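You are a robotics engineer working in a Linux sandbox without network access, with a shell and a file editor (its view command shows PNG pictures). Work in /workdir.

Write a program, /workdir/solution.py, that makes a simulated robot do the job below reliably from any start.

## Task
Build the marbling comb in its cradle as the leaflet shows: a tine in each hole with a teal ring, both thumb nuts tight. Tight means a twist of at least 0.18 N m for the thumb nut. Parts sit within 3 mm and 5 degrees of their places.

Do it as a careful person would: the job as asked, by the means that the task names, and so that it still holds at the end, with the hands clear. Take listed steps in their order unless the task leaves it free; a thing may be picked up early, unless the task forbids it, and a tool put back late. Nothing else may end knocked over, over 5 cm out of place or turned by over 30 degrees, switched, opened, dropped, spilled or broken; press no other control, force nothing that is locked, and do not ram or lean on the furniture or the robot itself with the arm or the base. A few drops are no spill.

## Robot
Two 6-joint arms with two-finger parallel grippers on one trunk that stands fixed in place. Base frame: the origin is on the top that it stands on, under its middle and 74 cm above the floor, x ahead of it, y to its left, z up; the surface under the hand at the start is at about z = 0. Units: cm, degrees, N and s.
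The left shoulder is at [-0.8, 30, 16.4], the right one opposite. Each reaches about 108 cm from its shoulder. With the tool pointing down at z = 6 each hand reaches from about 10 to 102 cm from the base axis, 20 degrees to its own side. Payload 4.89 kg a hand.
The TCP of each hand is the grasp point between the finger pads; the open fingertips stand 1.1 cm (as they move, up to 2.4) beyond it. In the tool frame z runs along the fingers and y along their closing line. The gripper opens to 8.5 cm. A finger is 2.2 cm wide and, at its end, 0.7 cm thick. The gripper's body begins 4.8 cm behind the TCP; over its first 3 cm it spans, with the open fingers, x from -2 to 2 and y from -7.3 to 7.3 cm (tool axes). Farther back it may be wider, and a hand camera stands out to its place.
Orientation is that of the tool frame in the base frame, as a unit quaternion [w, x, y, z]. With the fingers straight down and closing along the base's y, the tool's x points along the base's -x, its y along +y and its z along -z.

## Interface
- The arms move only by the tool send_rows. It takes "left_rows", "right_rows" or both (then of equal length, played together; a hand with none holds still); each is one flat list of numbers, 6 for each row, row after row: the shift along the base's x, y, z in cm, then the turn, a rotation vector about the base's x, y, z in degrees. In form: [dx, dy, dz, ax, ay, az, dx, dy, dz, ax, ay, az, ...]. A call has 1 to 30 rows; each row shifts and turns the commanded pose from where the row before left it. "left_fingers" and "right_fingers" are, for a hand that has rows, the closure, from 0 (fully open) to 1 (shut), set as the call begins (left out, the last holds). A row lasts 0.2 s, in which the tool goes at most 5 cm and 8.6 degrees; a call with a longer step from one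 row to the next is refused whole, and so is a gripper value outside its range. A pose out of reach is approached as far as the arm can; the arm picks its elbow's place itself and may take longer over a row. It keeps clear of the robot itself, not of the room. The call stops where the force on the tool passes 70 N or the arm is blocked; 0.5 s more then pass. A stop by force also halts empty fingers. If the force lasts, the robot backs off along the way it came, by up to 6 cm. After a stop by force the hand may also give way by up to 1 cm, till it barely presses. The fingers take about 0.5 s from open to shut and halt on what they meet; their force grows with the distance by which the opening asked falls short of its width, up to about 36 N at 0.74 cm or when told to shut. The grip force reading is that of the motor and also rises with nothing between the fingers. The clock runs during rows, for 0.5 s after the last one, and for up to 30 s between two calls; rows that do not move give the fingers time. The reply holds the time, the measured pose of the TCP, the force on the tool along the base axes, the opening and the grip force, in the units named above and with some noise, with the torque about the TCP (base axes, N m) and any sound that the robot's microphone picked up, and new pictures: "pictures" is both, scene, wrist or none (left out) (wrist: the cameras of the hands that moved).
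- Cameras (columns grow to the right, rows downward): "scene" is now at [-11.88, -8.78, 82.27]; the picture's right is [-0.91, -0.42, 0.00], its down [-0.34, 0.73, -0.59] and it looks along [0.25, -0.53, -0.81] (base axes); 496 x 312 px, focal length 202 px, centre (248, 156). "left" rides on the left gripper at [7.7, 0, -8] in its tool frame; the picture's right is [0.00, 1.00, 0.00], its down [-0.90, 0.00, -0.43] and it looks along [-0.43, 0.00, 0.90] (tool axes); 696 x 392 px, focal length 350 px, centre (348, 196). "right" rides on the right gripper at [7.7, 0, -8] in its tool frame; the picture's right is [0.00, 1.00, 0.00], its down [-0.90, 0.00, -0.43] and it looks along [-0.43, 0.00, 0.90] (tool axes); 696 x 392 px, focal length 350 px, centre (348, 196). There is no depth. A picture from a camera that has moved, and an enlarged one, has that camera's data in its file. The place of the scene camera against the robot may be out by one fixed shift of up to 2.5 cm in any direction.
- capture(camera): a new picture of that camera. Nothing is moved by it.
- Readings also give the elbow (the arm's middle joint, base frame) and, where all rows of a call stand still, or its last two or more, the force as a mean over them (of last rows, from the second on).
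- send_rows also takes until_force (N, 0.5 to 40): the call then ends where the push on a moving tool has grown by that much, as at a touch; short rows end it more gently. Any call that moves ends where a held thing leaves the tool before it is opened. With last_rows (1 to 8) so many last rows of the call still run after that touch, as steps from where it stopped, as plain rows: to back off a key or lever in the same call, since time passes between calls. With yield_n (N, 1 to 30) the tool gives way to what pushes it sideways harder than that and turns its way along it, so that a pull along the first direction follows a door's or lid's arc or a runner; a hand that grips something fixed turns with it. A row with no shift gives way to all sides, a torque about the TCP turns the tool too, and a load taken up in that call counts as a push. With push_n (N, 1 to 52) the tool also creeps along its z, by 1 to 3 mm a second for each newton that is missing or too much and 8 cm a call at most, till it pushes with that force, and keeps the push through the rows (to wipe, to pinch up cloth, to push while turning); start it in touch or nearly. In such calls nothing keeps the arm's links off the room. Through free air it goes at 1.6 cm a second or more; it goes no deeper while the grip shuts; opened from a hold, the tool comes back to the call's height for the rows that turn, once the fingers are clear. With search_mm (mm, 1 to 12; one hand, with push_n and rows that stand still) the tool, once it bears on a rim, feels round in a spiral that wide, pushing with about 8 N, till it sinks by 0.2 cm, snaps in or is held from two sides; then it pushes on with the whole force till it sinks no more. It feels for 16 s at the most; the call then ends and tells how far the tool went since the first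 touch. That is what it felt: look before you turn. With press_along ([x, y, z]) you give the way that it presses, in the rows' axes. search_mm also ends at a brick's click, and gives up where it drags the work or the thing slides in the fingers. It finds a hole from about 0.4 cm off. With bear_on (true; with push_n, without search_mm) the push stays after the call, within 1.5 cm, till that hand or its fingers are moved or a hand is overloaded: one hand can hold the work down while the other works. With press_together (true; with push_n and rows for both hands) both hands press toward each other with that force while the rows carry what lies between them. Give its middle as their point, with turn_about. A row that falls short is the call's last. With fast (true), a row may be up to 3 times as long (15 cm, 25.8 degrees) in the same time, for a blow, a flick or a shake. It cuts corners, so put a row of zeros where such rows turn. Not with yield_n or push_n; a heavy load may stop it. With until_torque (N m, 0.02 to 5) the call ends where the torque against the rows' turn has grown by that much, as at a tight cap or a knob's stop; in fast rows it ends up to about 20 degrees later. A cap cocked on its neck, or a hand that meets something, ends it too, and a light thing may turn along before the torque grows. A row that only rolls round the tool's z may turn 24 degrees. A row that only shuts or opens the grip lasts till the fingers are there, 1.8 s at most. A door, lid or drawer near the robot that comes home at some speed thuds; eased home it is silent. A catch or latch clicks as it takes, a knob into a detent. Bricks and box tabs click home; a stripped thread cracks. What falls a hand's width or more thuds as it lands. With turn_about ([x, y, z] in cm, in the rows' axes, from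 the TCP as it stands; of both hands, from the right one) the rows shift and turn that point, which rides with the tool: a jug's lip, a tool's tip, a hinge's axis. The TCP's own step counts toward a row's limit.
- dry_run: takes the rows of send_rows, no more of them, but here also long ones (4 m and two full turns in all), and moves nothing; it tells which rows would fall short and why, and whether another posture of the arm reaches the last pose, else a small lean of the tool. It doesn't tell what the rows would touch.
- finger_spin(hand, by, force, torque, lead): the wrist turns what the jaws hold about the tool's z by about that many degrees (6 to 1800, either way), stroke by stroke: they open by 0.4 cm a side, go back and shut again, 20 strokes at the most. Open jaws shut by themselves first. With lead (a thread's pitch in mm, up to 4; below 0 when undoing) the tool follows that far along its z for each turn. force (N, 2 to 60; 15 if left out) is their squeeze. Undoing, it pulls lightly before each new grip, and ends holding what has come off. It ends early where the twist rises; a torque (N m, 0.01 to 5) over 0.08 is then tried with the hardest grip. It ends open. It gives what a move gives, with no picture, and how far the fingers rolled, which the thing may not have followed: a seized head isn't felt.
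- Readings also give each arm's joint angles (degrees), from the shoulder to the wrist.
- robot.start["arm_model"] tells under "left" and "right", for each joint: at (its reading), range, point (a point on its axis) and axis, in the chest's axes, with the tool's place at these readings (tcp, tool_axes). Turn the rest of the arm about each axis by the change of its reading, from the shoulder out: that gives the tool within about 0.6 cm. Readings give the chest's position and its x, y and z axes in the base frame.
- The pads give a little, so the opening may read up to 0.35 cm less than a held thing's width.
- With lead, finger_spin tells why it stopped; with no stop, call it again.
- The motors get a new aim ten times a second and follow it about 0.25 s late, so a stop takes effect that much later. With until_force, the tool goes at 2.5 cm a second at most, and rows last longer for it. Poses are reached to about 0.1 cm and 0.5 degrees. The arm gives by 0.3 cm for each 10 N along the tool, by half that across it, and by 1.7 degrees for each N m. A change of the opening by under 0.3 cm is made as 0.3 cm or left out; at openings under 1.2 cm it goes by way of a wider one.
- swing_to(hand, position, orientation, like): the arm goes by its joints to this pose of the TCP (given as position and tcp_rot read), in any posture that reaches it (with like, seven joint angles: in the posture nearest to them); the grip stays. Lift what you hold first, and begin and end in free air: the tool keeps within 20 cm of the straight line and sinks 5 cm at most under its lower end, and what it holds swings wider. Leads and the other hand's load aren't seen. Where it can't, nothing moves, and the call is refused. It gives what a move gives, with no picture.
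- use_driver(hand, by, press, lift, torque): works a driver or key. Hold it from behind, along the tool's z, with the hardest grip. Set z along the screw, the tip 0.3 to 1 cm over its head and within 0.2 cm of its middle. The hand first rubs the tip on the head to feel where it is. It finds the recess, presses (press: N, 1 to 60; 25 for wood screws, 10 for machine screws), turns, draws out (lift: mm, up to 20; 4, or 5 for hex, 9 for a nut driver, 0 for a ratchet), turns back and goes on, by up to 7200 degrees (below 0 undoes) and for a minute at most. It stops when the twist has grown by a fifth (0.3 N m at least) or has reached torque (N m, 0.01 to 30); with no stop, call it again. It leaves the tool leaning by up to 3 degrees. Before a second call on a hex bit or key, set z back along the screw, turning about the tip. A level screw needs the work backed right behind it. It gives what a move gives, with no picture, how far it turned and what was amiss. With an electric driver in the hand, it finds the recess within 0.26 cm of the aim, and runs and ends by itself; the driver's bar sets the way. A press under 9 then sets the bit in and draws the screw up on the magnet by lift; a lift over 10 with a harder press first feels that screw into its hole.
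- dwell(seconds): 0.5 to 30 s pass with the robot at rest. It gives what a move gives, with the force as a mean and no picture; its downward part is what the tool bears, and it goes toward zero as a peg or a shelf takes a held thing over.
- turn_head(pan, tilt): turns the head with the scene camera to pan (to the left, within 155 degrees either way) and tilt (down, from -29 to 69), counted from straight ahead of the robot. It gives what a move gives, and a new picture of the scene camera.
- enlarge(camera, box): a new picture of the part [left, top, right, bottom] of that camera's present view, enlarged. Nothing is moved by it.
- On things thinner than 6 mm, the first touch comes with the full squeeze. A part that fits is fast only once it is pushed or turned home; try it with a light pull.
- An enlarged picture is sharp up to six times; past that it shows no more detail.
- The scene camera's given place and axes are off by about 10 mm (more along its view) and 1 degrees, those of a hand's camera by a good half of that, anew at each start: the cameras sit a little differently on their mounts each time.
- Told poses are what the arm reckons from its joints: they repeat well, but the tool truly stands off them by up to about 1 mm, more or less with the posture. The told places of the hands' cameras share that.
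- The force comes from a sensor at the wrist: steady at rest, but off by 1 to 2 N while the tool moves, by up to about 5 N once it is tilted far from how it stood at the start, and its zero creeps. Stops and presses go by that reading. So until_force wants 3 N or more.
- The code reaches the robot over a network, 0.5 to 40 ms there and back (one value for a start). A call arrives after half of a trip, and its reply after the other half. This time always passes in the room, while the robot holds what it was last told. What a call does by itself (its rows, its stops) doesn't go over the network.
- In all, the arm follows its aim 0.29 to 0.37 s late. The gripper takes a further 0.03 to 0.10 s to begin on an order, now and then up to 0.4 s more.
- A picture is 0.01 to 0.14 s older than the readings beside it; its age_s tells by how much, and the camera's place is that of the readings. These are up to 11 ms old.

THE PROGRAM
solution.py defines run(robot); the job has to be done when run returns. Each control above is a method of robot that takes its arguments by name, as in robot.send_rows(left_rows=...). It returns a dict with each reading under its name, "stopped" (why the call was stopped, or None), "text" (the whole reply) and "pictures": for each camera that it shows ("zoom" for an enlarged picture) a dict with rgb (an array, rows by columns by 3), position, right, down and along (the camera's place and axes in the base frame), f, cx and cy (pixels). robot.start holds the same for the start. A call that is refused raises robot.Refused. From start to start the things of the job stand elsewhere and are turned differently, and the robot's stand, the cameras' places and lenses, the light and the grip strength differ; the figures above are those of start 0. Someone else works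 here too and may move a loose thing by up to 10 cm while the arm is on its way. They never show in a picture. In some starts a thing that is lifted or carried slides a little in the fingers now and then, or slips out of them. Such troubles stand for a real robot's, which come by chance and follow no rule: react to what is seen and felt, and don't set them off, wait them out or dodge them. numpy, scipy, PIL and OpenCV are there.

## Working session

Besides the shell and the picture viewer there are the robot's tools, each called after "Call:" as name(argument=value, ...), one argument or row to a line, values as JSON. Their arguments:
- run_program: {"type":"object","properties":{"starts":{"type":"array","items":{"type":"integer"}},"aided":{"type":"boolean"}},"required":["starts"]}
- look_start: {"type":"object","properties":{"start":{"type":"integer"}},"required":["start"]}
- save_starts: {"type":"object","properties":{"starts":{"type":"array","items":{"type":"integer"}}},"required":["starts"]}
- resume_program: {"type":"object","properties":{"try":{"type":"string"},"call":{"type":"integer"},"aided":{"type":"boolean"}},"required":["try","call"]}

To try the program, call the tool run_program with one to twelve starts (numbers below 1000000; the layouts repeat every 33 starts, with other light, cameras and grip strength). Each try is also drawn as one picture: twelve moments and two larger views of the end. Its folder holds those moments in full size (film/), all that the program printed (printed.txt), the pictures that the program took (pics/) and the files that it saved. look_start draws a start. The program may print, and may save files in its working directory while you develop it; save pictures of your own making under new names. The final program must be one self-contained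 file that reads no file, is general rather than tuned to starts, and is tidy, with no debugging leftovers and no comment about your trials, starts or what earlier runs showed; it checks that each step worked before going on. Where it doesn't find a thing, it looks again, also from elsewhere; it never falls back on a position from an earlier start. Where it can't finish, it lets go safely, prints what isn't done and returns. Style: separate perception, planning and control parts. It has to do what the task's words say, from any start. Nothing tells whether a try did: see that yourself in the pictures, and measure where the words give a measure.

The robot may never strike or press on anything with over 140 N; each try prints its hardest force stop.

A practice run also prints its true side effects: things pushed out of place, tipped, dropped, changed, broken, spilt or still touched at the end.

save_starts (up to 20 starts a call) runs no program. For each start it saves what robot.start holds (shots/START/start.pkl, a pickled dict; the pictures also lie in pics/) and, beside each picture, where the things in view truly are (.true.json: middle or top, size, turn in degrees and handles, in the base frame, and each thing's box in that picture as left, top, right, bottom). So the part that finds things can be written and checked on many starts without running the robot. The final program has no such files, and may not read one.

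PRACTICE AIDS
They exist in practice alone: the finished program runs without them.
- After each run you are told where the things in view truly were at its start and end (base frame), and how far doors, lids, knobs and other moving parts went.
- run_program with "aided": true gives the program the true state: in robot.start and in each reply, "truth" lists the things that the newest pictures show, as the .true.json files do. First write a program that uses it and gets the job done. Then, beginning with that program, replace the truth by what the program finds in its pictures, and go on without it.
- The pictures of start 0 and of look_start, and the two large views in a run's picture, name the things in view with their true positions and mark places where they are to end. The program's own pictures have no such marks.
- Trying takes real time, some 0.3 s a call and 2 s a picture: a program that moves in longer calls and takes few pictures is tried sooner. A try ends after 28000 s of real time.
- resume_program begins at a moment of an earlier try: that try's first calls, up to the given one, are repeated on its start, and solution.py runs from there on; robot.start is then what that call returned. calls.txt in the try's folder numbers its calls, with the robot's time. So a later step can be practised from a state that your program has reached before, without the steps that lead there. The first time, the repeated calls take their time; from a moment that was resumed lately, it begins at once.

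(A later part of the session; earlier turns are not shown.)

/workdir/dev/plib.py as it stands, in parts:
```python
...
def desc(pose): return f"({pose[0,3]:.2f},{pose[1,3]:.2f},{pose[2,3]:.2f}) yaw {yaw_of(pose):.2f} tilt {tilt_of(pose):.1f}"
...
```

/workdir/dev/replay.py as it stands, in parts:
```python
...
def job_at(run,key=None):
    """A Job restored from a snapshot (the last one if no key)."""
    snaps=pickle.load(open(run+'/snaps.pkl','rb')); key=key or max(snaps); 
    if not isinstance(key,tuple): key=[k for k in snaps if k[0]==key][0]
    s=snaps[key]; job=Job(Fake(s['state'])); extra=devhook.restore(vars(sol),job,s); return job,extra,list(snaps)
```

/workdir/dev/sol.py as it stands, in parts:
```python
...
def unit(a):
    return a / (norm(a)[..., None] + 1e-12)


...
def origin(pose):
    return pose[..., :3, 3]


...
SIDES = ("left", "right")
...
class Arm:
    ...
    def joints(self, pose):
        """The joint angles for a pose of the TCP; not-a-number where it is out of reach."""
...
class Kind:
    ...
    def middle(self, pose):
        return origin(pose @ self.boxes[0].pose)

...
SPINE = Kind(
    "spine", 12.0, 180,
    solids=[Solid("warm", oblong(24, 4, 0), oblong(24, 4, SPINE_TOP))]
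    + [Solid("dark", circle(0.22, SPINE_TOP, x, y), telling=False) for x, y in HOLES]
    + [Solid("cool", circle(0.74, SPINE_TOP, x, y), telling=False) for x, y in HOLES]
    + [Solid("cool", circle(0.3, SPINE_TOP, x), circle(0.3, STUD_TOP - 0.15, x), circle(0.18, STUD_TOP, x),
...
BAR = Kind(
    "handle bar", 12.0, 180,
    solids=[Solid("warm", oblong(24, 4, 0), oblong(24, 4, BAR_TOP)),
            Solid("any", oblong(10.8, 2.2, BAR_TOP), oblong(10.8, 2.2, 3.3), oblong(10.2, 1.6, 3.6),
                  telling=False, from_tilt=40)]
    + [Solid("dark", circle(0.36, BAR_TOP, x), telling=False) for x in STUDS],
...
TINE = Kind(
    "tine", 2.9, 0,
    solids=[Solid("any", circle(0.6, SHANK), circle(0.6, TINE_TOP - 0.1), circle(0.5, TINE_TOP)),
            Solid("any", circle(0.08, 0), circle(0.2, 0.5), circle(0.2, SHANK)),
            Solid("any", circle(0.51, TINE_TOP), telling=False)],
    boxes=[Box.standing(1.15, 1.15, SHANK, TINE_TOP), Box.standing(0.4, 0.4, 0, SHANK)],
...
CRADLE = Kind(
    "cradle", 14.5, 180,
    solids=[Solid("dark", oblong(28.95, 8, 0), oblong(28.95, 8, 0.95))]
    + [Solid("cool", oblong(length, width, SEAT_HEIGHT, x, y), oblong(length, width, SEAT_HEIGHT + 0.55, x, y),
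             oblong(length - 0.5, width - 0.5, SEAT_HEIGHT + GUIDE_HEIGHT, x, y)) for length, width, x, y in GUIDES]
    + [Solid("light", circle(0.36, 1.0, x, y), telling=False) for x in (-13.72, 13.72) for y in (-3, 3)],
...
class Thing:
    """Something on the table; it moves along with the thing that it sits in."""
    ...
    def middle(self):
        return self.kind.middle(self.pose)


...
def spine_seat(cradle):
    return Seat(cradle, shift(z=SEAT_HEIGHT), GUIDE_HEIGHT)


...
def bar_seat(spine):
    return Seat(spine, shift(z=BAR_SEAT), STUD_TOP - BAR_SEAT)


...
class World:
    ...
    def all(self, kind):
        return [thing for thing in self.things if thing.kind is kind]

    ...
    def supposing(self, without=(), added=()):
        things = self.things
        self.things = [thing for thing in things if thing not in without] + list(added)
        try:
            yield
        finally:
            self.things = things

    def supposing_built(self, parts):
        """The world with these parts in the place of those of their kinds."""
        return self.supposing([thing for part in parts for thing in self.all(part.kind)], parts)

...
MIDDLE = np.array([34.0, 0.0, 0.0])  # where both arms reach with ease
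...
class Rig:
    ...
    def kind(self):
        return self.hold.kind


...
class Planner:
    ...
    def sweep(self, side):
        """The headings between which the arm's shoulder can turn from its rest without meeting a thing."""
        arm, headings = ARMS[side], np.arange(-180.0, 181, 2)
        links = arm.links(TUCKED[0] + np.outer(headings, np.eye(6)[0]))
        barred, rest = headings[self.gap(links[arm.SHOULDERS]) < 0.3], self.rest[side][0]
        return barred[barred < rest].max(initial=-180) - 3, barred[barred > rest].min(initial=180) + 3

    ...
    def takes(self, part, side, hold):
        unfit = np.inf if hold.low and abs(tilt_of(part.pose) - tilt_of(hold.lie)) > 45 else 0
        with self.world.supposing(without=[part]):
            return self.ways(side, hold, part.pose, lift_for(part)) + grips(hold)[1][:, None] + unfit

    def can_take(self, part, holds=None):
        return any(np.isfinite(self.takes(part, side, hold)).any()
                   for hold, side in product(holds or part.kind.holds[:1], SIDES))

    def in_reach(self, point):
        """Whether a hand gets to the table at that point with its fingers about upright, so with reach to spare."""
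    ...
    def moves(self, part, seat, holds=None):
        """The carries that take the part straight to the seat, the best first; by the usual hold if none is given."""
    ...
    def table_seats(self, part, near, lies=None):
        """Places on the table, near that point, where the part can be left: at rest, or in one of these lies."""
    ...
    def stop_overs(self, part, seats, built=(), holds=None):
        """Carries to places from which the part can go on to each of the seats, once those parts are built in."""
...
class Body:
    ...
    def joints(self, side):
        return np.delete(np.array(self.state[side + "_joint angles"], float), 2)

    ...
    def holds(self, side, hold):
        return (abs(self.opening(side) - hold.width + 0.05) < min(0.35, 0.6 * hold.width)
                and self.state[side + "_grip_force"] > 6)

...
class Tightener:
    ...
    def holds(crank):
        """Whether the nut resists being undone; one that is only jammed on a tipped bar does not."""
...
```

```bash
cd /workdir/dev; cat parts/50_planning.py
```

```text
# =============================================================================
# Planning
# =============================================================================

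# Room is told in four figures: what the robot's own limits leave, the gap from the arm to the things,
# the gap from the held part to the things, and the height of hand and part over the travel floor.
CLOSE = np.array([0.0, 0.12, -np.inf, -np.inf])
TRAVEL = np.array([1.5, 2.0, 2.0, 0.0])
AMPLE = 6.0  # more room than this is not told apart
LOW_FLOOR, HIGH_FLOOR = 7.0, 29.0  # over the job's loose things, and over whatever else may stand about
SWING = np.array([1.0, 1.0, 0.7, 0.5, 0.45, 0.25])  # about how far the hand goes for a degree of each joint
TUCKED = np.array([[0, -15, 100, 85, 90, 0], [0, -40, 110, 70, 90, 0]], float)
CORNER_LEANS, CORNER_BITE = np.array([24.0, 34, 44]), 0.52  # and how far under a lying head's middle the pads reach
HOVER = 2.0  # a held part is aimed from this far over its seat
STAND_OFF = 9.0  # the empty hand comes and goes along its own axis, and looks from this far back
STOP_OVER_COST = 8.0
LANDINGS = flat(0, np.array([-0.3, 0.3]), np.array([5, -5]))  # how far off a part may come to lie on the table
MIDDLE = np.array([34.0, 0.0, 0.0])  # where both arms reach with ease
DRAG, DRAG_LEANS = 4.5, (0, 30, 45, 60, 70)  # how far a tine is drawn along under the fingertips, and how they lean
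STEP = 7.5  # a nut is turned by whole numbers of this angle
STROKES = (30, 37.5, FACE, 2 * FACE, 3 * FACE, 4 * FACE)  # whole faces keep the pads flat on the nut


@dataclass
class Rig:
    """An arm as it is to move: its opening, its hold on a part, and that part's pose in the tool frame."""

    side: str
    opening: float
    hold: Hold = None
    held: np.ndarray = None

    @property
    def kind(self):
        return self.hold.kind


@dataclass
class Move:
    """One carry: which hand takes the part, how (the tool's pose in the part's frame), and where to."""

    cost: float
    side: str
    hold: Hold
    grip: np.ndarray
    seat: Seat


@dataclass
class Drag:
    """The shut fingers of a hand bear on a tine at that pose of the tool, and go that way."""

    cost: float
    side: str
    tool: np.ndarray
    way: np.ndarray


@dataclass
class Stroke:
    """How a nut is turned: which hand, its pose from the nut's foot at the stroke's start, and how far it turns."""

    cost: float
    side: str
    grip: np.ndarray
    arc: float


@cache
def grips(hold, to_carry=True):
    """The tool's poses, in a part's frame, that make this hold, and what each costs.

    A round part is carried to its seat only so that the camera sees past it, the bar rather so that
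    the camera sees one of its holes.  A tine can also be held by the very corner of the pads, which
    leaves the fingers clear of the table as it lies.
    """
    kind = hold.kind
    leans = [lean for lean in hold.leans if lean > -15 or kind.period or not (hold.usual and to_carry)]
    lean, offset, aside, yaw = grid(leans, hold.offsets, hold.asides, (0,) if hold.usual else (0, 180))
    slant, low_corner = np.radians(np.abs(lean)), np.interp(np.abs(lean), [0, 20, 45], [1.1, 0.6, 0.3])
    tips = shift(np.sign(lean) * (1.1 * np.cos(slant) - low_corner), 0, hold.lowest + 1.1 * np.sin(slant))
    poses = inverse(hold.lie) @ flat(offset, aside, yaw) @ tips @ tool_axes(0, lean)
    costs = (lean / np.where((lean < 0) & hold.usual, 16, 25)) ** 2 + 0.3 * np.abs(offset) + 5 * np.abs(aside)
    if kind is TINE and hold.usual:
        slant = np.radians(90 - LYING_TILT - CORNER_LEANS)
        tips = shift(1.1 - CORNER_BITE / 2 / np.sin(slant), 0, CORNER_BITE / 2 / np.cos(slant))
        poses = np.concatenate([poses, shift(z=HEAD) @ tool_axes(0, CORNER_LEANS) @ tips])
        costs = np.concatenate([costs, 2 + ((CORNER_LEANS - 34) / 20) ** 2])
    poses = poses @ shift(z=-finger_reach(hold.width))
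    if kind is BAR and hold.usual:
        _, y, z = carry(inverse(poses @ CAMERA), [(-STUD_X - 0.5, 0, BAR_TOP)])[:, 0].T
        costs += 2.5 * (-y > 0.53 * z)
    centres, radii = hand_shape(hold.opening)[4:].moved(poses).spheres()
    clear = np.min([box.distance(centres) - radii for box in kind.boxes], (0, 2)) > 0.2
    return poses[clear], costs[clear]


def turns(kind):
    """The turns about its upright that leave a part as it is."""
    return turn(z=np.arange(0, 360, kind.period or 15))


def swing(start, end):
    return norm((end - start) * SWING)


class Planner:
    """Chooses postures and routes from what is known of the robot and the table."""

    def __init__(self, body, world):
        self.body, self.world, self.rest, self.known = body, world, {}, {}
        self.failed = []  # parts, and moves that did not work out with them
        self.dragged = []  # drags that were made; one that is like them is less likely to help
        self.passed = {side: np.empty((0, 6)) for side in SIDES}  # postures that each arm came by; they may lead back

    def idle(self, side):
        """The posture of the other arm while this one works."""
        return self.rest.get(OTHER[side], self.body.joints(OTHER[side]))

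    def room(self, rig, joints, idle=None):
        """The four figures of room for each posture; idle is the other arm's posture, if not the present one."""
        joints = np.asarray(joints, float)
        room = np.full(joints.shape[:-1] + (4,), -np.inf)
        arm, other = ARMS[rig.side], OTHER[rig.side]
        able = arm.slack(np.nan_to_num(joints)) > -1
        if not able.any():
            return room
        joints, idle = joints[able], self.body.joints(other) if idle is None else idle
        tool, links = arm.pose(joints), arm.links(joints)
        idle_tool, idle_opening = ARMS[other].pose(idle), self.body.opening(other)
        hand = hand_keep_out(rig.opening).moved(tool)
        beside = HEAD_COLUMN + ARMS[other].links(idle)
        rest_of_robot = beside + hand_keep_out(idle_opening).moved(idle_tool)
        limits = [arm.slack(joints), (hand + links[arm.WRIST]).gaps(links[arm.ROOT]).min(-1) - KEEP_OUT,
                  (hand + links[arm.MOVING]).gaps(rest_of_robot).min(-1) - KEEP_OUT]
        hand = hand_shape(rig.opening).moved(tool)
        limits.append(10 * (self.gap(links[arm.SHOULDERS]) - 0.15))
        arm_gap = np.minimum(self.gap(hand), self.gap(links[arm.OUTER]) - 0.8)
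        load_gap, height = np.full(len(joints), AMPLE), self.height(hand)
        if rig.hold:
            load = rig.kind.rods.moved(tool @ np.broadcast_to(rig.held, able.shape + (4, 4))[able])
            robot = links[arm.ROOT] + beside + hand_shape(idle_opening).moved(idle_tool)
            limits.append(2 * (load.gaps(robot).min(-1) - 0.3))
            load_gap, height = self.gap(load), np.minimum(height, self.height(load))
        room[able] = np.stack([np.min(limits, 0), arm_gap, load_gap, height], -1)
        return room

    def gap(self, rods):
        """The least gap from the rods to the table and the things on it."""
        centres, radii = rods.spheres()
        gaps = np.minimum(centres[..., 2] - radii, AMPLE)
        for thing in self.world.things:
            near = norm(centres - thing.middle()) < radii + 1.3 * thing.kind.size + AMPLE
            points, sizes = centres[near], np.broadcast_to(radii, near.shape)[near]
            if len(points):
                gaps[near] = np.min([gaps[near]] + [box.distance(points) - sizes for box in thing.boxes()], 0)
        return gaps.min(-1)

    def height(self, rods):
        """How far the rods stay over the travel floor, which is low only round the job's things."""
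        ends, radii = np.concatenate([rods.a, rods.b], -2), np.tile(rods.radius, 2)
        away = np.full(ends.shape[:-1], np.inf)
        for thing in self.world.things if self.rest else ():
            if thing.kind is not LEAFLET:
                away = np.minimum(away, norm((ends - thing.middle())[..., :2]) - thing.kind.size)
        return (ends[..., 2] - radii - np.interp(away, [16, 30], [LOW_FLOOR, HIGH_FLOOR])).min(-1)

    # ---- routes ----

    def route(self, rig, goal):
        """Postures that lead from the present one to the goal in straight legs of the joints, or None."""
        arm = ARMS[rig.side]
        ends = np.stack([self.body.joints(rig.side), goal])
        ends_room = np.nan_to_num(self.room(rig, ends), neginf=-20)

        def passable(joints):
            easing = ends_room - 0.1 + 0.12 * swing(joints[:, None], ends)[..., None]
            return (self.room(rig, joints) >= np.minimum(easing.min(1), TRAVEL)).all(-1)

        def leg_is_free(start, end):
            return passable(np.linspace(start, end, int(swing(start, end) / 1.5) + 3)[1:-1]).all()

        if leg_is_free(*ends):
            return [goal]
        line = arm.pose(np.linspace(*ends, 5))
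        outward = unit((origin(line) - arm.foot) * [1, 1, 0])
        stops = [arm.joints(shift(*(out * outward + up * UP).T) @ line)
                 for out, up in ((0, 4), (0, 10), (0, 22), (7, 4), (12, 12), (-10, 10), (-20, 22))]
        headings = np.concatenate([ends[:, 0], np.arange(ends[:, 0].min() - 30, ends[:, 0].max() + 31, 30)])
        heading, posture, roll = grid(headings, range(len(TUCKED)), ends[:, 5])
        stops.append(TUCKED[posture] + np.outer(heading, np.eye(6)[0]) + np.outer(roll, np.eye(6)[5]))
        stops = np.concatenate(stops + [self.passed[rig.side][-6:]])
        stops = np.concatenate([ends, stops[(self.room(rig, stops) >= TRAVEL).all(-1)]])
        lengths, checked = swing(stops[:, None], stops) + 8, set()
        lengths[0, 1] = 0
        for _ in range(250):
            before, way = dijkstra(lengths, indices=0, return_predecessors=True)[1], [1]
            if before[1] < 0:
                break
            while way[0]:
                way.insert(0, before[way[0]])
            for leg in zip(way, way[1:]):
                if leg not in checked and not leg_is_free(*stops[list(leg)]):
                    lengths[leg] = 0
                    break
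                checked.add(leg)
            else:
                return list(stops[way[1:]])
        return None

    def choose_rests(self):
        """For each arm, the folded posture in which it is least in the other one's way."""
        places = np.concatenate([carry(self.world.all(CRADLE)[0].pose, dots([-10, -5, 0, 5, 10], [0], 12))]
                                + [[thing.middle() + 6 * UP] for thing in self.world.things if thing.kind.holds])
        place, yaw, lean = grid(range(len(places)), np.arange(0, 360, 45), (0, 25))
        chosen = {}
        for side, arm in ARMS.items():
            working = ARMS[OTHER[side]]
            joints = working.joints(shift(*places[place].T) @ tool_axes(yaw, lean))
            joints = joints[working.slack(np.nan_to_num(joints)) > 0]
            busy = working.links(joints)[arm.MOVING] + hand_keep_out(4).moved(working.pose(joints))
            rests = TUCKED[0] + np.outer(np.arange(-165, 166, 15), np.eye(6)[0])
            room = self.room(Rig(side, FULL_OPENING), rests, TUCKED[0] - [90, 0, 0, 0, 0, 0])
            rests = rests[(room >= TRAVEL).all(-1)]
            gaps = [np.minimum(busy.gaps(arm.links(rest) + hand_keep_out(4).moved(arm.pose(rest))).min(-1), 6).sum()
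                    for rest in rests]
            chosen[side] = rests[np.argmax(np.array(gaps) / max(len(joints), 1) - 0.0005 * np.abs(rests[:, 0]))]
        self.rest = chosen

    def sweep(self, side):
        """The headings between which the arm's shoulder can turn from its rest without meeting a thing."""
        arm, headings = ARMS[side], np.arange(-180.0, 181, 2)
        links = arm.links(TUCKED[0] + np.outer(headings, np.eye(6)[0]))
        barred, rest = headings[self.gap(links[arm.SHOULDERS]) < 0.3], self.rest[side][0]
        return barred[barred < rest].max(initial=-180) - 3, barred[barred > rest].min(initial=180) + 3

    # ---- viewpoints ----

    def viewpoints(self, sides, points, weights, distance, unlike=()):
        """Hands and postures whose camera sees the most of the weighted points, the best first.

        Postures in which the camera stands or is turned as in one of the unlike views count less.
        """
        aims, left = [], weights.copy()
        while len(aims) < 10 and left.max() > 0.05 * weights.max():
            aims.append(points[left.argmax()])
            left[norm(points - aims[-1]) < 0.3 * distance] = 0
        aims.append(np.average(points, axis=0, weights=weights))
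        aim, yaw, slope = grid(range(len(aims)), np.arange(0, 360, 30), (0, 18, 36))
        axes = (tool_axes(yaw, slope - 25.5) @ CAMERA)[:, :3, :3]
        tools = frame(axes, np.array(aims)[aim] - distance * axes[:, :, 2]) @ inverse(CAMERA)
        screens, choices = [box for thing in self.world.things for box in thing.boxes()
                            if thing.kind is LEAFLET or box.distance(points).min() > 0.1], []
        for side in sides:
            arm, other, idle = ARMS[side], ARMS[OTHER[side]], self.idle(side)
            rig, joints = Rig(side, self.body.opening(side)), arm.joints(tools)
            low, high = self.sweep(side) if self.rest else (-180, 180)
            fine = ((self.room(rig, joints, idle) >= TRAVEL + [0.5, 0.5, 0, 0]).all(-1)
                    & (joints[:, 0] > low) & (joints[:, 0] < high))
            joints, poses = joints[fine], tools[fine]
            in_tool = carry(inverse(poses), points)
            x, y, z = np.moveaxis(carry(inverse(CAMERA), in_tool), -1, 0)
            seen = (np.abs(x) < 0.88 * z) & (np.abs(y) < 0.48 * z) & (norm(vec(x, y, z)) < 1.5 * distance)
            for box in finger_boxes(rig.opening):
                seen &= ~box.blocks(origin(CAMERA), in_tool)
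            worth = 1 / (1 + swing(self.body.joints(side), joints) / 400)
            for view in unlike:
                change = step_between(view.told, poses @ CAMERA)
                worth *= np.clip(norm(change[:, 3:]) / 110, 0.05, 1)
                worth *= np.clip(norm(change[:, :3]) / distance * 2, 0.2, 1)
            in_the_way = HEAD_COLUMN + other.links(idle, arm.VISIBLE) + hand_shape(4)[8:].moved(other.pose(idle))
            for k in np.argsort(-(seen @ weights) * worth)[:50]:
                links = in_the_way + arm.links(joints[k], arm.VISIBLE)[arm.ROOT]
                clear = ~hidden(origin(poses[k] @ CAMERA), points[seen[k]], screens, links)
                choices.append((weights[seen[k]] @ clear * worth[k], side, joints[k]))
        return [choice[1:] for choice in sorted(choices, key=lambda choice: -choice[0]) if choice[0] > 0]

    # ---- carries ----

    def strain(self, side, hold, tools, held, rise, stand_off=STAND_OFF):
        """What it costs to work at each pose of the tool; infinite where it cannot be done.

        The empty hand needs its stand-off behind the pose, the loaded one a rise above it.
        """
        arm, idle, (low, high) = ARMS[side], self.idle(side), self.sweep(side)
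        joints = arm.joints(np.stack([tools, tools @ shift(z=-stand_off), shift(z=rise) @ tools]))
        with np.errstate(invalid="ignore"):
            fine = ((swing(joints[:1], joints) < 45) & (joints[..., 0] > low) & (joints[..., 0] < high)).all(0)
        room = np.full(tools.shape[:-2] + (4,), np.inf)
        for stage, loaded in zip(joints, (False, False, True)):
            load = (hold, np.broadcast_to(held, tools.shape)[fine]) if loaded else ()
            room[fine] = np.minimum(room[fine], self.room(Rig(side, hold.opening, *load), stage[fine], idle))
            fine &= (room >= CLOSE).all(-1)
        cost = 6 * np.clip(1 - room[..., 0] / 3.2, 0, 1) ** 2 + 2 * np.clip(1 - room[..., 1] / 0.6, 0, 1) ** 2
        return np.where(fine, cost, np.inf)

    def ways(self, side, hold, pose, rise):
        """What it costs to hold a part at that pose, for each of the hold's grips and the part's turns."""
        key = (side, hold, rise, np.array([pose] + [thing.pose for thing in self.world.things]).tobytes())
            tools = grips(hold)[0][:, None]
            self.known[key] = self.strain(side, hold, pose @ turns(hold.kind) @ tools, inverse(tools), rise)

    def takes(self, part, side, hold):
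        unfit = np.inf if hold.low and abs(tilt_of(part.pose) - tilt_of(hold.lie)) > 45 else 0
        with self.world.supposing(without=[part]):
            return self.ways(side, hold, part.pose, lift_for(part)) + grips(hold)[1][:, None] + unfit

    def can_take(self, part, holds=None):
        return any(np.isfinite(self.takes(part, side, hold)).any()
                   for hold, side in product(holds or part.kind.holds[:1], SIDES))

    def in_reach(self, point):
        """Whether a hand gets to the table at that point with its fingers about upright, so with reach to spare."""
        tools = shift(*point[:2], 3) @ tool_axes(*grid(np.arange(0, 360, 15), (0, 25)))
        for side, arm in ARMS.items():
            joints, (low, high) = np.nan_to_num(arm.joints(tools)), self.sweep(side)
            if ((arm.slack(joints) > 0) & (joints[:, 0] > low) & (joints[:, 0] < high)).any():
                return True
        return False

    def moves(self, part, seat, holds=None):
        """The carries that take the part straight to the seat, the best first; by the usual hold if none is given."""
        moves = []
        for side, hold in product(SIDES, holds or part.kind.holds[:1]):
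            takes, tools = self.takes(part, side, hold), turns(part.kind) @ grips(hold)[0][:, None]
            if not np.isfinite(takes).any():
                continue
            with self.world.supposing(without=[part]):
                puts = np.min([self.ways(side, hold, shift(z=fall) @ seat.pose, seat.depth + HOVER) + fall / 2
                               for fall in seat.falls], 0)
            reach = swing(self.body.joints(side), ARMS[side].joints(part.pose @ tools))
            totals = takes + np.nan_to_num(reach) / 250 + puts.min(1)[:, None] + seat.cost
            for tried, failed in self.failed:
                if (tried, failed.side, failed.hold) == (part, side, hold):
                    totals += 1.5 * (norm(step_between(failed.grip, tools)[..., 3:]) < 25)
            moves += [Move(totals[g, t], side, hold, tools[g, t], seat) for g, t in np.argwhere(np.isfinite(totals))]
        return sorted(moves, key=lambda move: move.cost)

    def cost(self, part, seat):
        return min([move.cost for move in self.moves(part, seat)[:1]], default=np.inf)

    def table_seats(self, part, near, lies=None):
        """Places on the table, near that point, where the part can be left: at rest, or in one of these lies."""
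        kind, bare = part.kind, self.world.bare
        middles = bare[(bare[:, :2] % 2 == 0).all(1)]
        place, heading = grid(range(len(middles)), kind.headings(15 if kind.period else 30))
        lies = [kind.rest] if lies is None else lies
        poses, rods = flat(*middles[place, :2].T, heading), kind.rods.moved(lies[0])
        ends = np.concatenate([rods.a, rods.b])
        patch = dots(*(np.arange(axis.min() - 1.5, axis.max() + 1.6) for axis in ends.T[:2]), 0)
        poses = poses[np.isin(np.round(carry(poses, patch)) @ [1000, 1, 0], bare @ [1000, 1, 0]).mean(1) > 0.95]
        centres, radii = rods.moved(poses).spheres()
        gaps = np.min([(box.distance(centres) - radii).min(-1) for box in self.world.boxes(but=[part])], 0)
        costs = np.interp(gaps, [1.3, 3.5, 6.0], [6.0, 1.5, 0.0])
        variety = np.random.default_rng(0).exponential(12, len(poses))
        ranks = norm((origin(poses) - near)[:, :2]) + 4 * costs + variety
        best = [k for k in np.argsort(ranks) if gaps[k] > 1.3][:70]
        return [Seat(None, poses[k] @ lie, 0.0, (0.0, 0.2, 0.45), costs[k]) for k, lie in zip(best, cycle(lies))]

    def stop_overs(self, part, seats, built=(), holds=None):
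        """Carries to places from which the part can go on to each of the seats, once those parts are built in."""
        kind, found, ahead = part.kind, [], origin(seats[0].pose)
        stops = [seat for holder in self.world.all(HOLDER) if kind is TINE and not holds
                 for seat in holder_seats(holder) if not self.world.occupant(seat)]
        for count, stop in enumerate(stops + self.table_seats(part, ahead + 20 * unit(MIDDLE - ahead))):
            if moves := self.moves(part, stop, holds)[:2]:
                landings = [stop.local] if stop.base else stop.local @ inverse(kind.rest) @ LANDINGS @ kind.rest
                with self.world.supposing(without=[part]), self.world.supposing_built(built):
                    onward = max(self.cost(Thing(kind, local, stop.base), seat) for seat in seats for local in landings)
                    onward += 0 if self.in_reach(kind.middle(stop.pose)) else STOP_OVER_COST
                found += [replace(move, cost=move.cost + onward) for move in moves if np.isfinite(onward)]
            if found and min(move.cost for move in found) < 3 + 4 * (kind is TINE) + 0.2 * count:
                break
        return sorted(found, key=lambda move: move.cost)

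    def rescues(self, part, seats, built=()):
        """Carries that lay a fallen part where it can be taken as usual, or else turn it halfway up."""
        holds = part.kind.holds[1:]
        if part.base is not None:
            return []
        moves = self.stop_overs(part, seats, built, holds)
        if not moves and len(part.kind.halfway):
            moves = [replace(move, cost=move.cost + norm(origin(stop.pose) - MIDDLE) / 4)
                     for stop in self.table_seats(part, MIDDLE, part.kind.halfway)
                     for move in self.moves(part, stop, holds)[:2]]
        return sorted(moves, key=lambda move: move.cost)

    def blockers(self, part):
        """The fewest of the loose things beside a part that have to go before a hand can get at it."""
        centres = part.kind.rods.moved(part.pose).spheres()[0]
        near = [thing for thing in self.world.things if thing.kind.holds and thing.base is None
                and thing is not part and min(box.distance(centres).min() for box in thing.boxes()) < 8]
        for things in chain.from_iterable(combinations(near, count) for count in (1, 2, 3)):
            with self.world.supposing(without=things):
                if self.can_take(part, part.kind.holds):
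                    return things
        return ()

    def drags(self, tine):
        """Ways to draw a fallen tine toward the open, the best first; the fingertips reach a little beyond it."""
        place, beyond, heading, lean, flip = grid((1.0, 2.2, 3.4, HEAD), (0.1, 0.45, 1.0), np.arange(0, 360, 20),
                                                  DRAG_LEANS, (0, 180))
        ways, corner = origin(turn(z=heading) @ shift(x=-DRAG)), shift(x=np.where(lean, -1.1, 1.1))
        tops = shift(*carry(tine.pose, vec(0, 0, place)).T) @ shift(z=np.where(place < HEAD, 0.3, 0.65))
        tools = (tops @ turn(z=heading) @ shift(x=beyond) @ tool_axes(0, lean) @ corner @ turn(z=flip)
                 @ shift(z=-finger_reach(0)))
        centres, boxes = tine.kind.rods.moved(tine.pose).spheres()[0], self.world.boxes(but=[tine])
        now, soon, then = (np.min([box.distance(centres + share * ways[:, None]).min(-1) for box in boxes], 0)
                           for share in (0, 0.3, 1))
        gains = np.minimum(then, 4) - np.minimum(now, 4) + 0.25 * ways @ unit(MIDDLE - tine.middle())
        costs = 3 * (DRAG - gains) + 2 * (1 - beyond) + np.abs(place - 3.4) / 1.5 + lean / 30
        for made in self.dragged:
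            costs += 3 * (norm(origin(tools) - origin(made.tool)) < 1.5)
        useful, shut, drags = (gains > 0.8) & (soon > now - 0.15), replace(tine.kind.holds[0], opening=0.0), []
        tools, ways, costs = tools[useful], ways[useful], costs[useful]
        for side in SIDES if useful.any() else ():
            with self.world.supposing(without=[tine]):
                totals = costs + sum(self.strain(side, shut, poses, inverse(tools) @ tine.pose, 0.0)
                                     for poses in (tools, shift(*ways.T) @ tools)) / 2
            drags += [Drag(totals[k], side, tools[k], ways[k]) for k in np.flatnonzero(np.isfinite(totals))]
        return sorted(drags, key=lambda drag: drag.cost)

    def options(self, part, seat, patience):
        """Carries that bring the part on toward the seat: straight ones up to that cost, stop-overs, the rest."""
        straight = self.moves(part, seat)
        yield from [move for move in straight if move.cost < patience][:10]
        yield from self.stop_overs(part, [seat])[:8]
        yield from [move for move in straight if move.cost >= patience][:10]
        yield from self.rescues(part, [seat])[:10]

    def pairs(self, parts, seats):
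        """Which part is to go to which seat, as part and seat; the easiest first."""
        with self.world.supposing(without=[part for part in parts if part.kind is TINE]):
            costs = np.array([[min(self.cost(part, seat), 3 * STOP_OVER_COST) for seat in seats] for part in parts])
        pairs = [(parts[p], seats[s]) for p, s in zip(*linear_sum_assignment(costs))]
        return sorted(pairs, key=lambda pair: (min(self.cost(*pair), 3 * STOP_OVER_COST), not self.can_take(pair[0])))

    def puts(self, rig, seat):
        """How the held part can be turned in the seat, and from what height it is let go; the best first."""
        turned, fall = grid(range(len(turns(rig.kind))), seat.falls)
        turned = turns(rig.kind)[turned]
        tools = shift(z=fall) @ seat.pose @ turned @ inverse(rig.held)
        costs = (self.strain(rig.side, rig.hold, tools, rig.held, seat.depth + HOVER) + fall
                 + np.nan_to_num(swing(self.body.joints(rig.side), ARMS[rig.side].joints(tools))) / 250)
        return [(turned[k], fall[k]) for k in np.argsort(costs) if np.isfinite(costs[k])]

    def strokes(self, seat):
        """Ways to turn a nut clockwise on that stud, the best first."""
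        (holds, costs), strokes = grips(NUT.holds[0], to_carry=False), []
        down = shift(*origin(seat.pose) + (NUT_DOWN - seat.local[2, 3]) * UP)
        axes, held = turn(z=-np.arange(0, 360, STEP)) @ holds[:, None], inverse(holds[:, None])
        for side in SIDES:
            with self.world.supposing(without=[self.world.occupant(seat)]):
                turning, coming = (self.strain(side, NUT.holds[0], down @ axes, held, NUT_CATCH, back)
                                   for back in (0.0, STAND_OFF))
            joints = ARMS[side].joints(down @ axes)
            smooth = np.nan_to_num(swing(joints, np.roll(joints, 1, 1)), nan=99) < 15
            worst = turning
            for count, arc in enumerate(np.arange(STEP, STROKES[-1] + 1, STEP), 1):
                worst = np.maximum(worst, np.roll(np.where(smooth, turning, np.inf), -count, 1))
                totals = (np.maximum(worst, np.roll(coming, -(count // 2), 1)) + 0.3 * costs[:, None]
                          + 300 / arc + 2 * (arc < FACE))
                strokes += [Stroke(totals[g, t], side, axes[g, t], arc) for g, t in enumerate(totals.argmin(1))
                            if arc in STROKES and np.isfinite(totals[g, t])]
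        return sorted(strokes, key=lambda stroke: stroke.cost)


def lift_for(part):
    """How far a part has to be raised to be clear of where it sits."""
    least = 3.0 if part.base is None else SHANK + 1.5 if part.kind is TINE else 4.0
    return max(LOW_FLOOR + 0.5 - part.pose[2, 3], least)
```

```bash
cd /workdir/dev; cat devhook.py | head -80; tail -12 ../runs/066_start515/trace.txt | cut -c1-200; cat > t67.py <<'EOF'
from replay import *
job,extra,keys=job_at('/workdir/runs/066_start515')
print(keys)
W,P=job.world,job.planner
for t in W.things: print(t.kind.name,desc(t.pose),t.base and t.base.kind.name)
bar=W.all(BAR)[0]
print('rest',P.rest,[P.sweep(s) for s in SIDES],[job.body.joints(s) for s in SIDES])
print('can_take',P.can_take(bar),P.can_take(bar,BAR.holds),P.in_reach(bar.middle()))
for s in SIDES:
    t=P.takes(bar,s,BAR.holds[0]); print(s,np.isfinite(t).sum(),t.min())
print(len(P.moves(bar,bar_seat(job.spine))), len(P.stop_overs(bar,[bar_seat(job.spine)])))
EOF
python3 t67.py
```

```text
"""Development only: snapshots of the job's state, cut-short runs, resuming."""
import pickle, numpy as np
class Stop(BaseException): pass
def dump(G, job, extra=()):
    w = job.world; things = list(w.things) + [p for p in extra if p not in w.things]
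    for t in list(things):
        if t.base is not None and t.base not in things: things.append(t.base)
    return dict(things=[(t.kind.name, t.local, things.index(t.base) if t.base else None, t in w.things) for t in things],
                extra=[things.index(p) for p in extra], bare=w.bare, mounts={k: v.copy() for k, v in job.body.mounts.items()},
                rest=job.planner.rest, holes=job.holes, state={k: v for k, v in job.body.state.items() if k not in ('pictures',)})
def restore(G, job, snap):
    K = {k.name: k for k in list(G['WANTED']) + [G['TINE']]}
    things = [G['Thing'](K[n], l) for n, l, b, _ in snap['things']]
    for t, (_, _, b, _) in zip(things, snap['things']): t.base = None if b is None else things[b]
    job.world.things = [t for t, s in zip(things, snap['things']) if s[3]]
    job.world.bare, job.planner.rest, job.holes = snap['bare'], snap['rest'], snap['holes']
    for k, v in snap['mounts'].items(): job.body.mounts[k][:] = v
    return [things[k] for k in snap['extra']]
def install(G, robot, opt):
    Job, Carrier, Scout = G['Job'], G['Carrier'], G['Scout']; box = {}; snaps = {}
    def snap(tag, extra=()):
        snaps[(robot.n, tag)] = dump(G, box['job'], extra); pickle.dump(snaps, open('snaps.pkl', 'wb'))
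    init = Job.__init__
    def job_init(self, r): init(self, r); box['job'] = self
    Job.__init__ = job_init
    def wrap(cls, name, before):
        f = getattr(cls, name)
        def g(self, *a, **k): before(self, *a, **k); return f(self, *a, **k)
        setattr(cls, name, g)
    wrap(Carrier, 'carry', lambda self, part, *a, **k: snap('carry', [part]))
    wrap(G['Tightener'], 'at', lambda self, *a: snap('screw'))
    wrap(Job, 'clear_hands', lambda self: snap('end'))
    def at_find(self, part, seats, near):
        snap('find', [part])
        if opt.get('stop_at_drop') and part not in self.world.things:
            poses = []; pts = np.array(near) * [1, 1, 0] + G['dots']([-10, 0, 10], [-10, 0, 10], 1)
            for _ in range(4):
                v = self.mover.look_at(pts, 32, unlike=poses); poses.append(self.body.pose(v.side))
            raise Stop('dropped ' + part.kind.name + ' near ' + str(np.round(near, 1)))
    wrap(Scout, 'find', at_find)
    if opt.get('no_screw'):
        def stop(self, *a): raise Stop('nuts placed')
        G['Tightener'].run_down = stop
    if opt.get('extra'): exec(open(opt['extra']).read(), dict(G=G, robot=robot, opt=opt, box=box, snap=snap, Stop=Stop, restore=restore, np=np, pickle=pickle))
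##    base 0.99 0.81 [0.01 0.08 0.03 0.05 0.09 0.17]
##    tine? 0.54 1.0 0.37
##    base 0.99 0.81 [-0.    0.08  0.03  0.05  0.09  0.17]
##    tine? 1.0 0.99 0.32
## A step failed, as no hand can carry the handle bar.
## A step failed, as no hand can carry the handle bar.
## A step failed, as no hand can carry the handle bar.
418 559.1 dry_run
419 571.3 send_rows r n30 d[-38.77 25.47 14.17 11.28 9.99 231.54]  p[-13.72 -10.38 34.9] F[0.7 0.2 1.2] T[-0.03 0.13 0.01] o2.44 g0.1 
420 573.3 send_rows r n7 d[-10.98 -5.44 1.76 0.47 1.46 37.74]  p[-24.72 -15.77 36.64] F[1.0 0.3 1.3] T[-0.03 0.17 0.01] o2.44 g0.0 
## Not done: lay the handle bar, start the nuts, tighten the nuts.
## END 573.3 cpu 95
[(27, 'carry'), (56, 'carry'), (94, 'find'), (105, 'carry'), (130, 'carry'), (163, 'carry'), (196, 'carry'), (229, 'carry'), (257, 'carry'), (286, 'carry'), (316, 'carry'), (343, 'carry'), (371, 'carry'), (417, 'carry'), (417, 'end')]
leaflet (48.49,-36.18,0.00) yaw -91.42 tilt 0.0 None
cradle (20.50,-40.98,0.00) yaw 90.08 tilt 0.0 None
tine holder (23.60,-14.91,-0.00) yaw 123.02 tilt 0.0 None
tine holder (16.20,-78.83,-0.00) yaw 68.40 tilt 0.0 None
handle bar (22.38,-67.45,0.00) yaw -1.09 tilt 0.0 None
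thumb nut (34.85,-23.42,0.00) yaw 0.00 tilt 0.0 None
thumb nut (30.05,-28.01,-0.00) yaw -0.00 tilt 0.0 None
spine (20.50,-40.98,4.80) yaw 90.08 tilt 0.0 cradle
tine (21.40,-36.48,1.40) yaw 90.08 tilt 0.0 spine
tine (19.59,-33.48,1.40) yaw 90.08 tilt 0.0 spine
tine (21.41,-42.48,1.40) yaw 90.08 tilt 0.0 spine
tine (19.61,-45.48,1.40) yaw 90.08 tilt 0.0 spine
tine (19.60,-39.48,1.40) yaw 90.08 tilt 0.0 spine
tine (21.41,-48.48,1.40) yaw 90.08 tilt 0.0 spine
rest {'left': array([  0., -15., 100.,  85.,  90.,   0.]), 'right': array([120., -15., 100.,  85.,  90.,   0.])} [(np.float64(-183.0), np.float64(183.0)), (np.float64(-41.0), np.float64(183.0))] [array([  0. , -15.1, 100.2,  85.2,  90. ,   0. ]), array([-13.1, -42.1, 135.1,  85. ,  97.2, 137.5])]
can_take False False False
left 0 inf
right 0 inf
0 0
```

```bash
cd /workdir/dev; cat > t67.py <<'EOF'
from replay import *
job,extra,keys=job_at('/workdir/runs/066_start515',27)
W,P=job.world,job.planner
for t in W.things: print(t.kind.name,desc(t.pose),t.base and t.base.kind.name)
bar=W.all(BAR)[0]
cradle=W.all(CRADLE)[0]
spine = Thing(SPINE, spine_seat(cradle).local, cradle)
def rep():
    print('can_take',P.can_take(bar),P.can_take(bar,BAR.holds),P.in_reach(bar.middle()),[P.sweep(s) for s in SIDES])
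    for s in SIDES:
        t=P.takes(bar,s,BAR.holds[0]); print(s,np.isfinite(t).sum(),t.min())
rep()
with W.supposing_built([spine]), W.supposing(without=W.all(TINE)): rep()
seats=[bar_seat(spine)]
print(len(P.stop_overs(bar,seats,[spine])))
ahead=origin(seats[0].pose)
S=P.table_seats(bar,ahead + 20 * unit(MIDDLE - ahead))
print(len(S),len(W.bare))
for s in S: print(desc(s.pose),round(s.cost,1),len(P.moves(bar,s)))
import matplotlib; matplotlib.use('Agg'); import matplotlib.pyplot as plt
EOF
python3 t67.py 2>&1 | head -120; cat parts/45_stock.py | sed -n 60,100p
```

```text
leaflet (48.49,-36.18,0.00) yaw -91.42 tilt 0.0 None
cradle (20.50,-40.98,0.00) yaw 90.08 tilt 0.0 None
spine (32.41,-43.57,0.00) yaw 77.80 tilt 0.0 None
tine holder (23.48,-14.94,0.00) yaw 122.91 tilt 0.0 None
tine holder (16.27,-78.87,0.00) yaw 68.44 tilt 0.0 None
handle bar (22.38,-67.45,0.00) yaw -1.09 tilt 0.0 None
thumb nut (34.85,-23.42,0.00) yaw 0.00 tilt 0.0 None
thumb nut (37.96,-63.61,0.00) yaw 0.00 tilt 0.0 None
tine (25.65,-18.29,0.40) yaw 122.91 tilt 0.0 tine holder
tine (23.48,-14.94,0.40) yaw 122.91 tilt 0.0 tine holder
tine (21.31,-11.58,0.40) yaw 122.91 tilt 0.0 tine holder
tine (14.80,-82.59,0.40) yaw 68.44 tilt 0.0 tine holder
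tine (16.27,-78.87,0.40) yaw 68.44 tilt 0.0 tine holder
tine (17.74,-75.15,0.40) yaw 68.44 tilt 0.0 tine holder
can_take True True True [(np.float64(-183.0), np.float64(183.0)), (np.float64(-183.0), np.float64(183.0))]
left 0 inf
right 95 1.08
can_take False False False [(np.float64(-183.0), np.float64(183.0)), (np.float64(-41.0), np.float64(183.0))]
left 0 inf
right 0 inf
0
58 2053
(20.00,-66.00,0.00) yaw 165.00 tilt 0.0 0.4 95
(20.00,-64.00,0.00) yaw 165.00 tilt 0.0 0.8 95
(20.00,-62.00,0.00) yaw 165.00 tilt 0.0 1.8 95
(20.00,-64.00,0.00) yaw 0.00 tilt 0.0 0.8 95
(22.00,-66.00,0.00) yaw 165.00 tilt 0.0 1.4 95
(22.00,-64.00,0.00) yaw 165.00 tilt 0.0 3.1 95
(20.00,-66.00,0.00) yaw 150.00 tilt 0.0 0.7 95
(22.00,-66.00,0.00) yaw 150.00 tilt 0.0 1.0 95
(20.00,-66.00,0.00) yaw 15.00 tilt 0.0 2.2 95
(22.00,-68.00,0.00) yaw 135.00 tilt 0.0 2.2 95
(20.00,-62.00,0.00) yaw 0.00 tilt 0.0 1.1 92
(22.00,-64.00,0.00) yaw 150.00 tilt 0.0 3.3 95
(20.00,-68.00,0.00) yaw 165.00 tilt 0.0 1.8 95
(24.00,-62.00,0.00) yaw 15.00 tilt 0.0 5.2 93
(22.00,-60.00,0.00) yaw 0.00 tilt 0.0 4.1 86
(22.00,-68.00,0.00) yaw 0.00 tilt 0.0 3.7 95
(20.00,-60.00,0.00) yaw 165.00 tilt 0.0 5.8 93
(20.00,-66.00,0.00) yaw 135.00 tilt 0.0 2.7 95
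(18.00,-64.00,0.00) yaw 135.00 tilt 0.0 2.7 95
(22.00,-62.00,0.00) yaw 0.00 tilt 0.0 3.3 90
(22.00,-64.00,0.00) yaw 15.00 tilt 0.0 3.3 95
(20.00,-64.00,0.00) yaw 150.00 tilt 0.0 1.4 95
(20.00,-66.00,0.00) yaw 0.00 tilt 0.0 0.9 95
(22.00,-66.00,0.00) yaw 0.00 tilt 0.0 3.3 95
(20.00,-62.00,0.00) yaw 150.00 tilt 0.0 4.8 95
(22.00,-68.00,0.00) yaw 150.00 tilt 0.0 1.1 95
(20.00,-64.00,0.00) yaw 135.00 tilt 0.0 5.6 95
(20.00,-68.00,0.00) yaw 0.00 tilt 0.0 3.7 95
(18.00,-66.00,0.00) yaw 135.00 tilt 0.0 4.8 95
(22.00,-68.00,0.00) yaw 165.00 tilt 0.0 1.3 95
(20.00,-68.00,0.00) yaw 150.00 tilt 0.0 2.3 95
(18.00,-66.00,0.00) yaw 30.00 tilt 0.0 3.5 95
(24.00,-68.00,0.00) yaw 0.00 tilt 0.0 5.6 95
(18.00,-62.00,0.00) yaw 135.00 tilt 0.0 5.5 95
(22.00,-62.00,0.00) yaw 15.00 tilt 0.0 5.6 91
(12.00,-60.00,0.00) yaw 90.00 tilt 0.0 4.5 0
(20.00,-66.00,0.00) yaw 30.00 tilt 0.0 5.6 95
(18.00,-68.00,0.00) yaw 150.00 tilt 0.0 4.4 95
(22.00,-70.00,0.00) yaw 165.00 tilt 0.0 4.7 95
(20.00,-64.00,0.00) yaw 15.00 tilt 0.0 1.5 95
(20.00,-68.00,0.00) yaw 135.00 tilt 0.0 4.8 95
(26.00,-70.00,0.00) yaw 75.00 tilt 0.0 5.1 95
(24.00,-64.00,0.00) yaw 150.00 tilt 0.0 5.4 95
(18.00,-66.00,0.00) yaw 150.00 tilt 0.0 1.3 95
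(24.00,-66.00,0.00) yaw 150.00 tilt 0.0 1.8 95
(22.00,-64.00,0.00) yaw 0.00 tilt 0.0 3.3 95
(24.00,-66.00,0.00) yaw 165.00 tilt 0.0 3.8 95
(22.00,-66.00,0.00) yaw 15.00 tilt 0.0 3.3 95
(22.00,-62.00,0.00) yaw 165.00 tilt 0.0 3.3 95
(22.00,-66.00,0.00) yaw 135.00 tilt 0.0 5.6 95
(26.00,-66.00,0.00) yaw 165.00 tilt 0.0 4.9 95
(12.00,-58.00,0.00) yaw 90.00 tilt 0.0 3.6 0
(20.00,-62.00,0.00) yaw 15.00 tilt 0.0 5.5 93
(12.00,-62.00,0.00) yaw 90.00 tilt 0.0 6.0 0
(18.00,-64.00,0.00) yaw 30.00 tilt 0.0 5.2 95
(20.00,-70.00,0.00) yaw 150.00 tilt 0.0 5.9 87
(24.00,-68.00,0.00) yaw 165.00 tilt 0.0 1.0 95
(20.00,-70.00,0.00) yaw 165.00 tilt 0.0 5.8 91
Traceback (most recent call last):
  File "/workdir/dev/t67.py", line 20, in <module>
    import matplotlib; matplotlib.use('Agg'); import matplotlib.pyplot as plt
    ^^^^^^^^^^^^^^^^^
ModuleNotFoundError: No module named 'matplotlib'
    def bare_table(self):
        """Points among the job's things, 1 cm apart, at which the pictures show nothing else."""
        boxes = [thing.boxes()[0] for thing in self.evidence if thing.kind is not LEAFLET]
        corners = np.concatenate([carry(box.pose, oblong(*2 * box.half[:2], 0))[:, :2] for box in boxes])
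        cells = dots(*(np.arange(np.floor(axis.min()) - 3, axis.max() + 4) for axis in corners.T), 0)
        sides = ConvexHull(corners).equations
        cells = cells[(cells[:, :2] @ sides[:, :2].T + sides[:, 2]).max(1) < 3]
        bare = np.min([box.distance(cells) for box in boxes], 0) < 1.5
        for view in self.views:
            table = view.paint("grey") * (np.abs(view.light) < 0.35)
            bare |= view.sees(cells) & (view.sample(table, view.project(cells)) > 0.5)
        return cells[bare]

    def calibrate(self, mounts):
        """Adjusts the mounts and the things till all sightings agree; gives each hand's remaining doubt in cm."""
        things = [thing for thing in self.evidence if thing.kind is not LEAFLET]
        starts = [thing.pose for thing in things]
        seen = [(k, f.traces[0], SIDES.index(f.traces[0].view.side), turn(z=180 * np.round(
            (yaw_of(f.pose) - yaw_of(thing.pose)) / 180) if thing.kind.period else yaw_of(f.pose)))
                for k, thing in enumerate(things) for f in self.evidence[thing]]

        def unpack(x):
            moves = x[12:].reshape(-1, 3) * ON_TABLE[[0, 1, 5]] * [[1, 1, t.kind.period > 0] for t in things]
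            return x[:12].reshape(2, 6) * MOUNT_ERROR, starts @ flat(*moves.T)

        x = np.zeros(12 + 3 * len(things))
        for noise in (8.0, 2.5, 0.7):
            def misfits(x):
                offsets, poses = unpack(x)
                return np.concatenate([t.misfit(poses[k] @ turned, offsets[side])[t.found] / noise
                                       for k, t, side, turned in seen])

            x, spread = robust_solve(misfits, x)
        offsets, poses = unpack(x)
        for side, offset in zip(SIDES, offsets):
            mounts[side][:] = offset
        for thing, pose in zip(things, poses):
            thing.put(pose)
        return dict(zip(SIDES, norm((np.sqrt(np.diag(spread))[:12].reshape(2, 6) * MOUNT_ERROR)[:, :3])))
```

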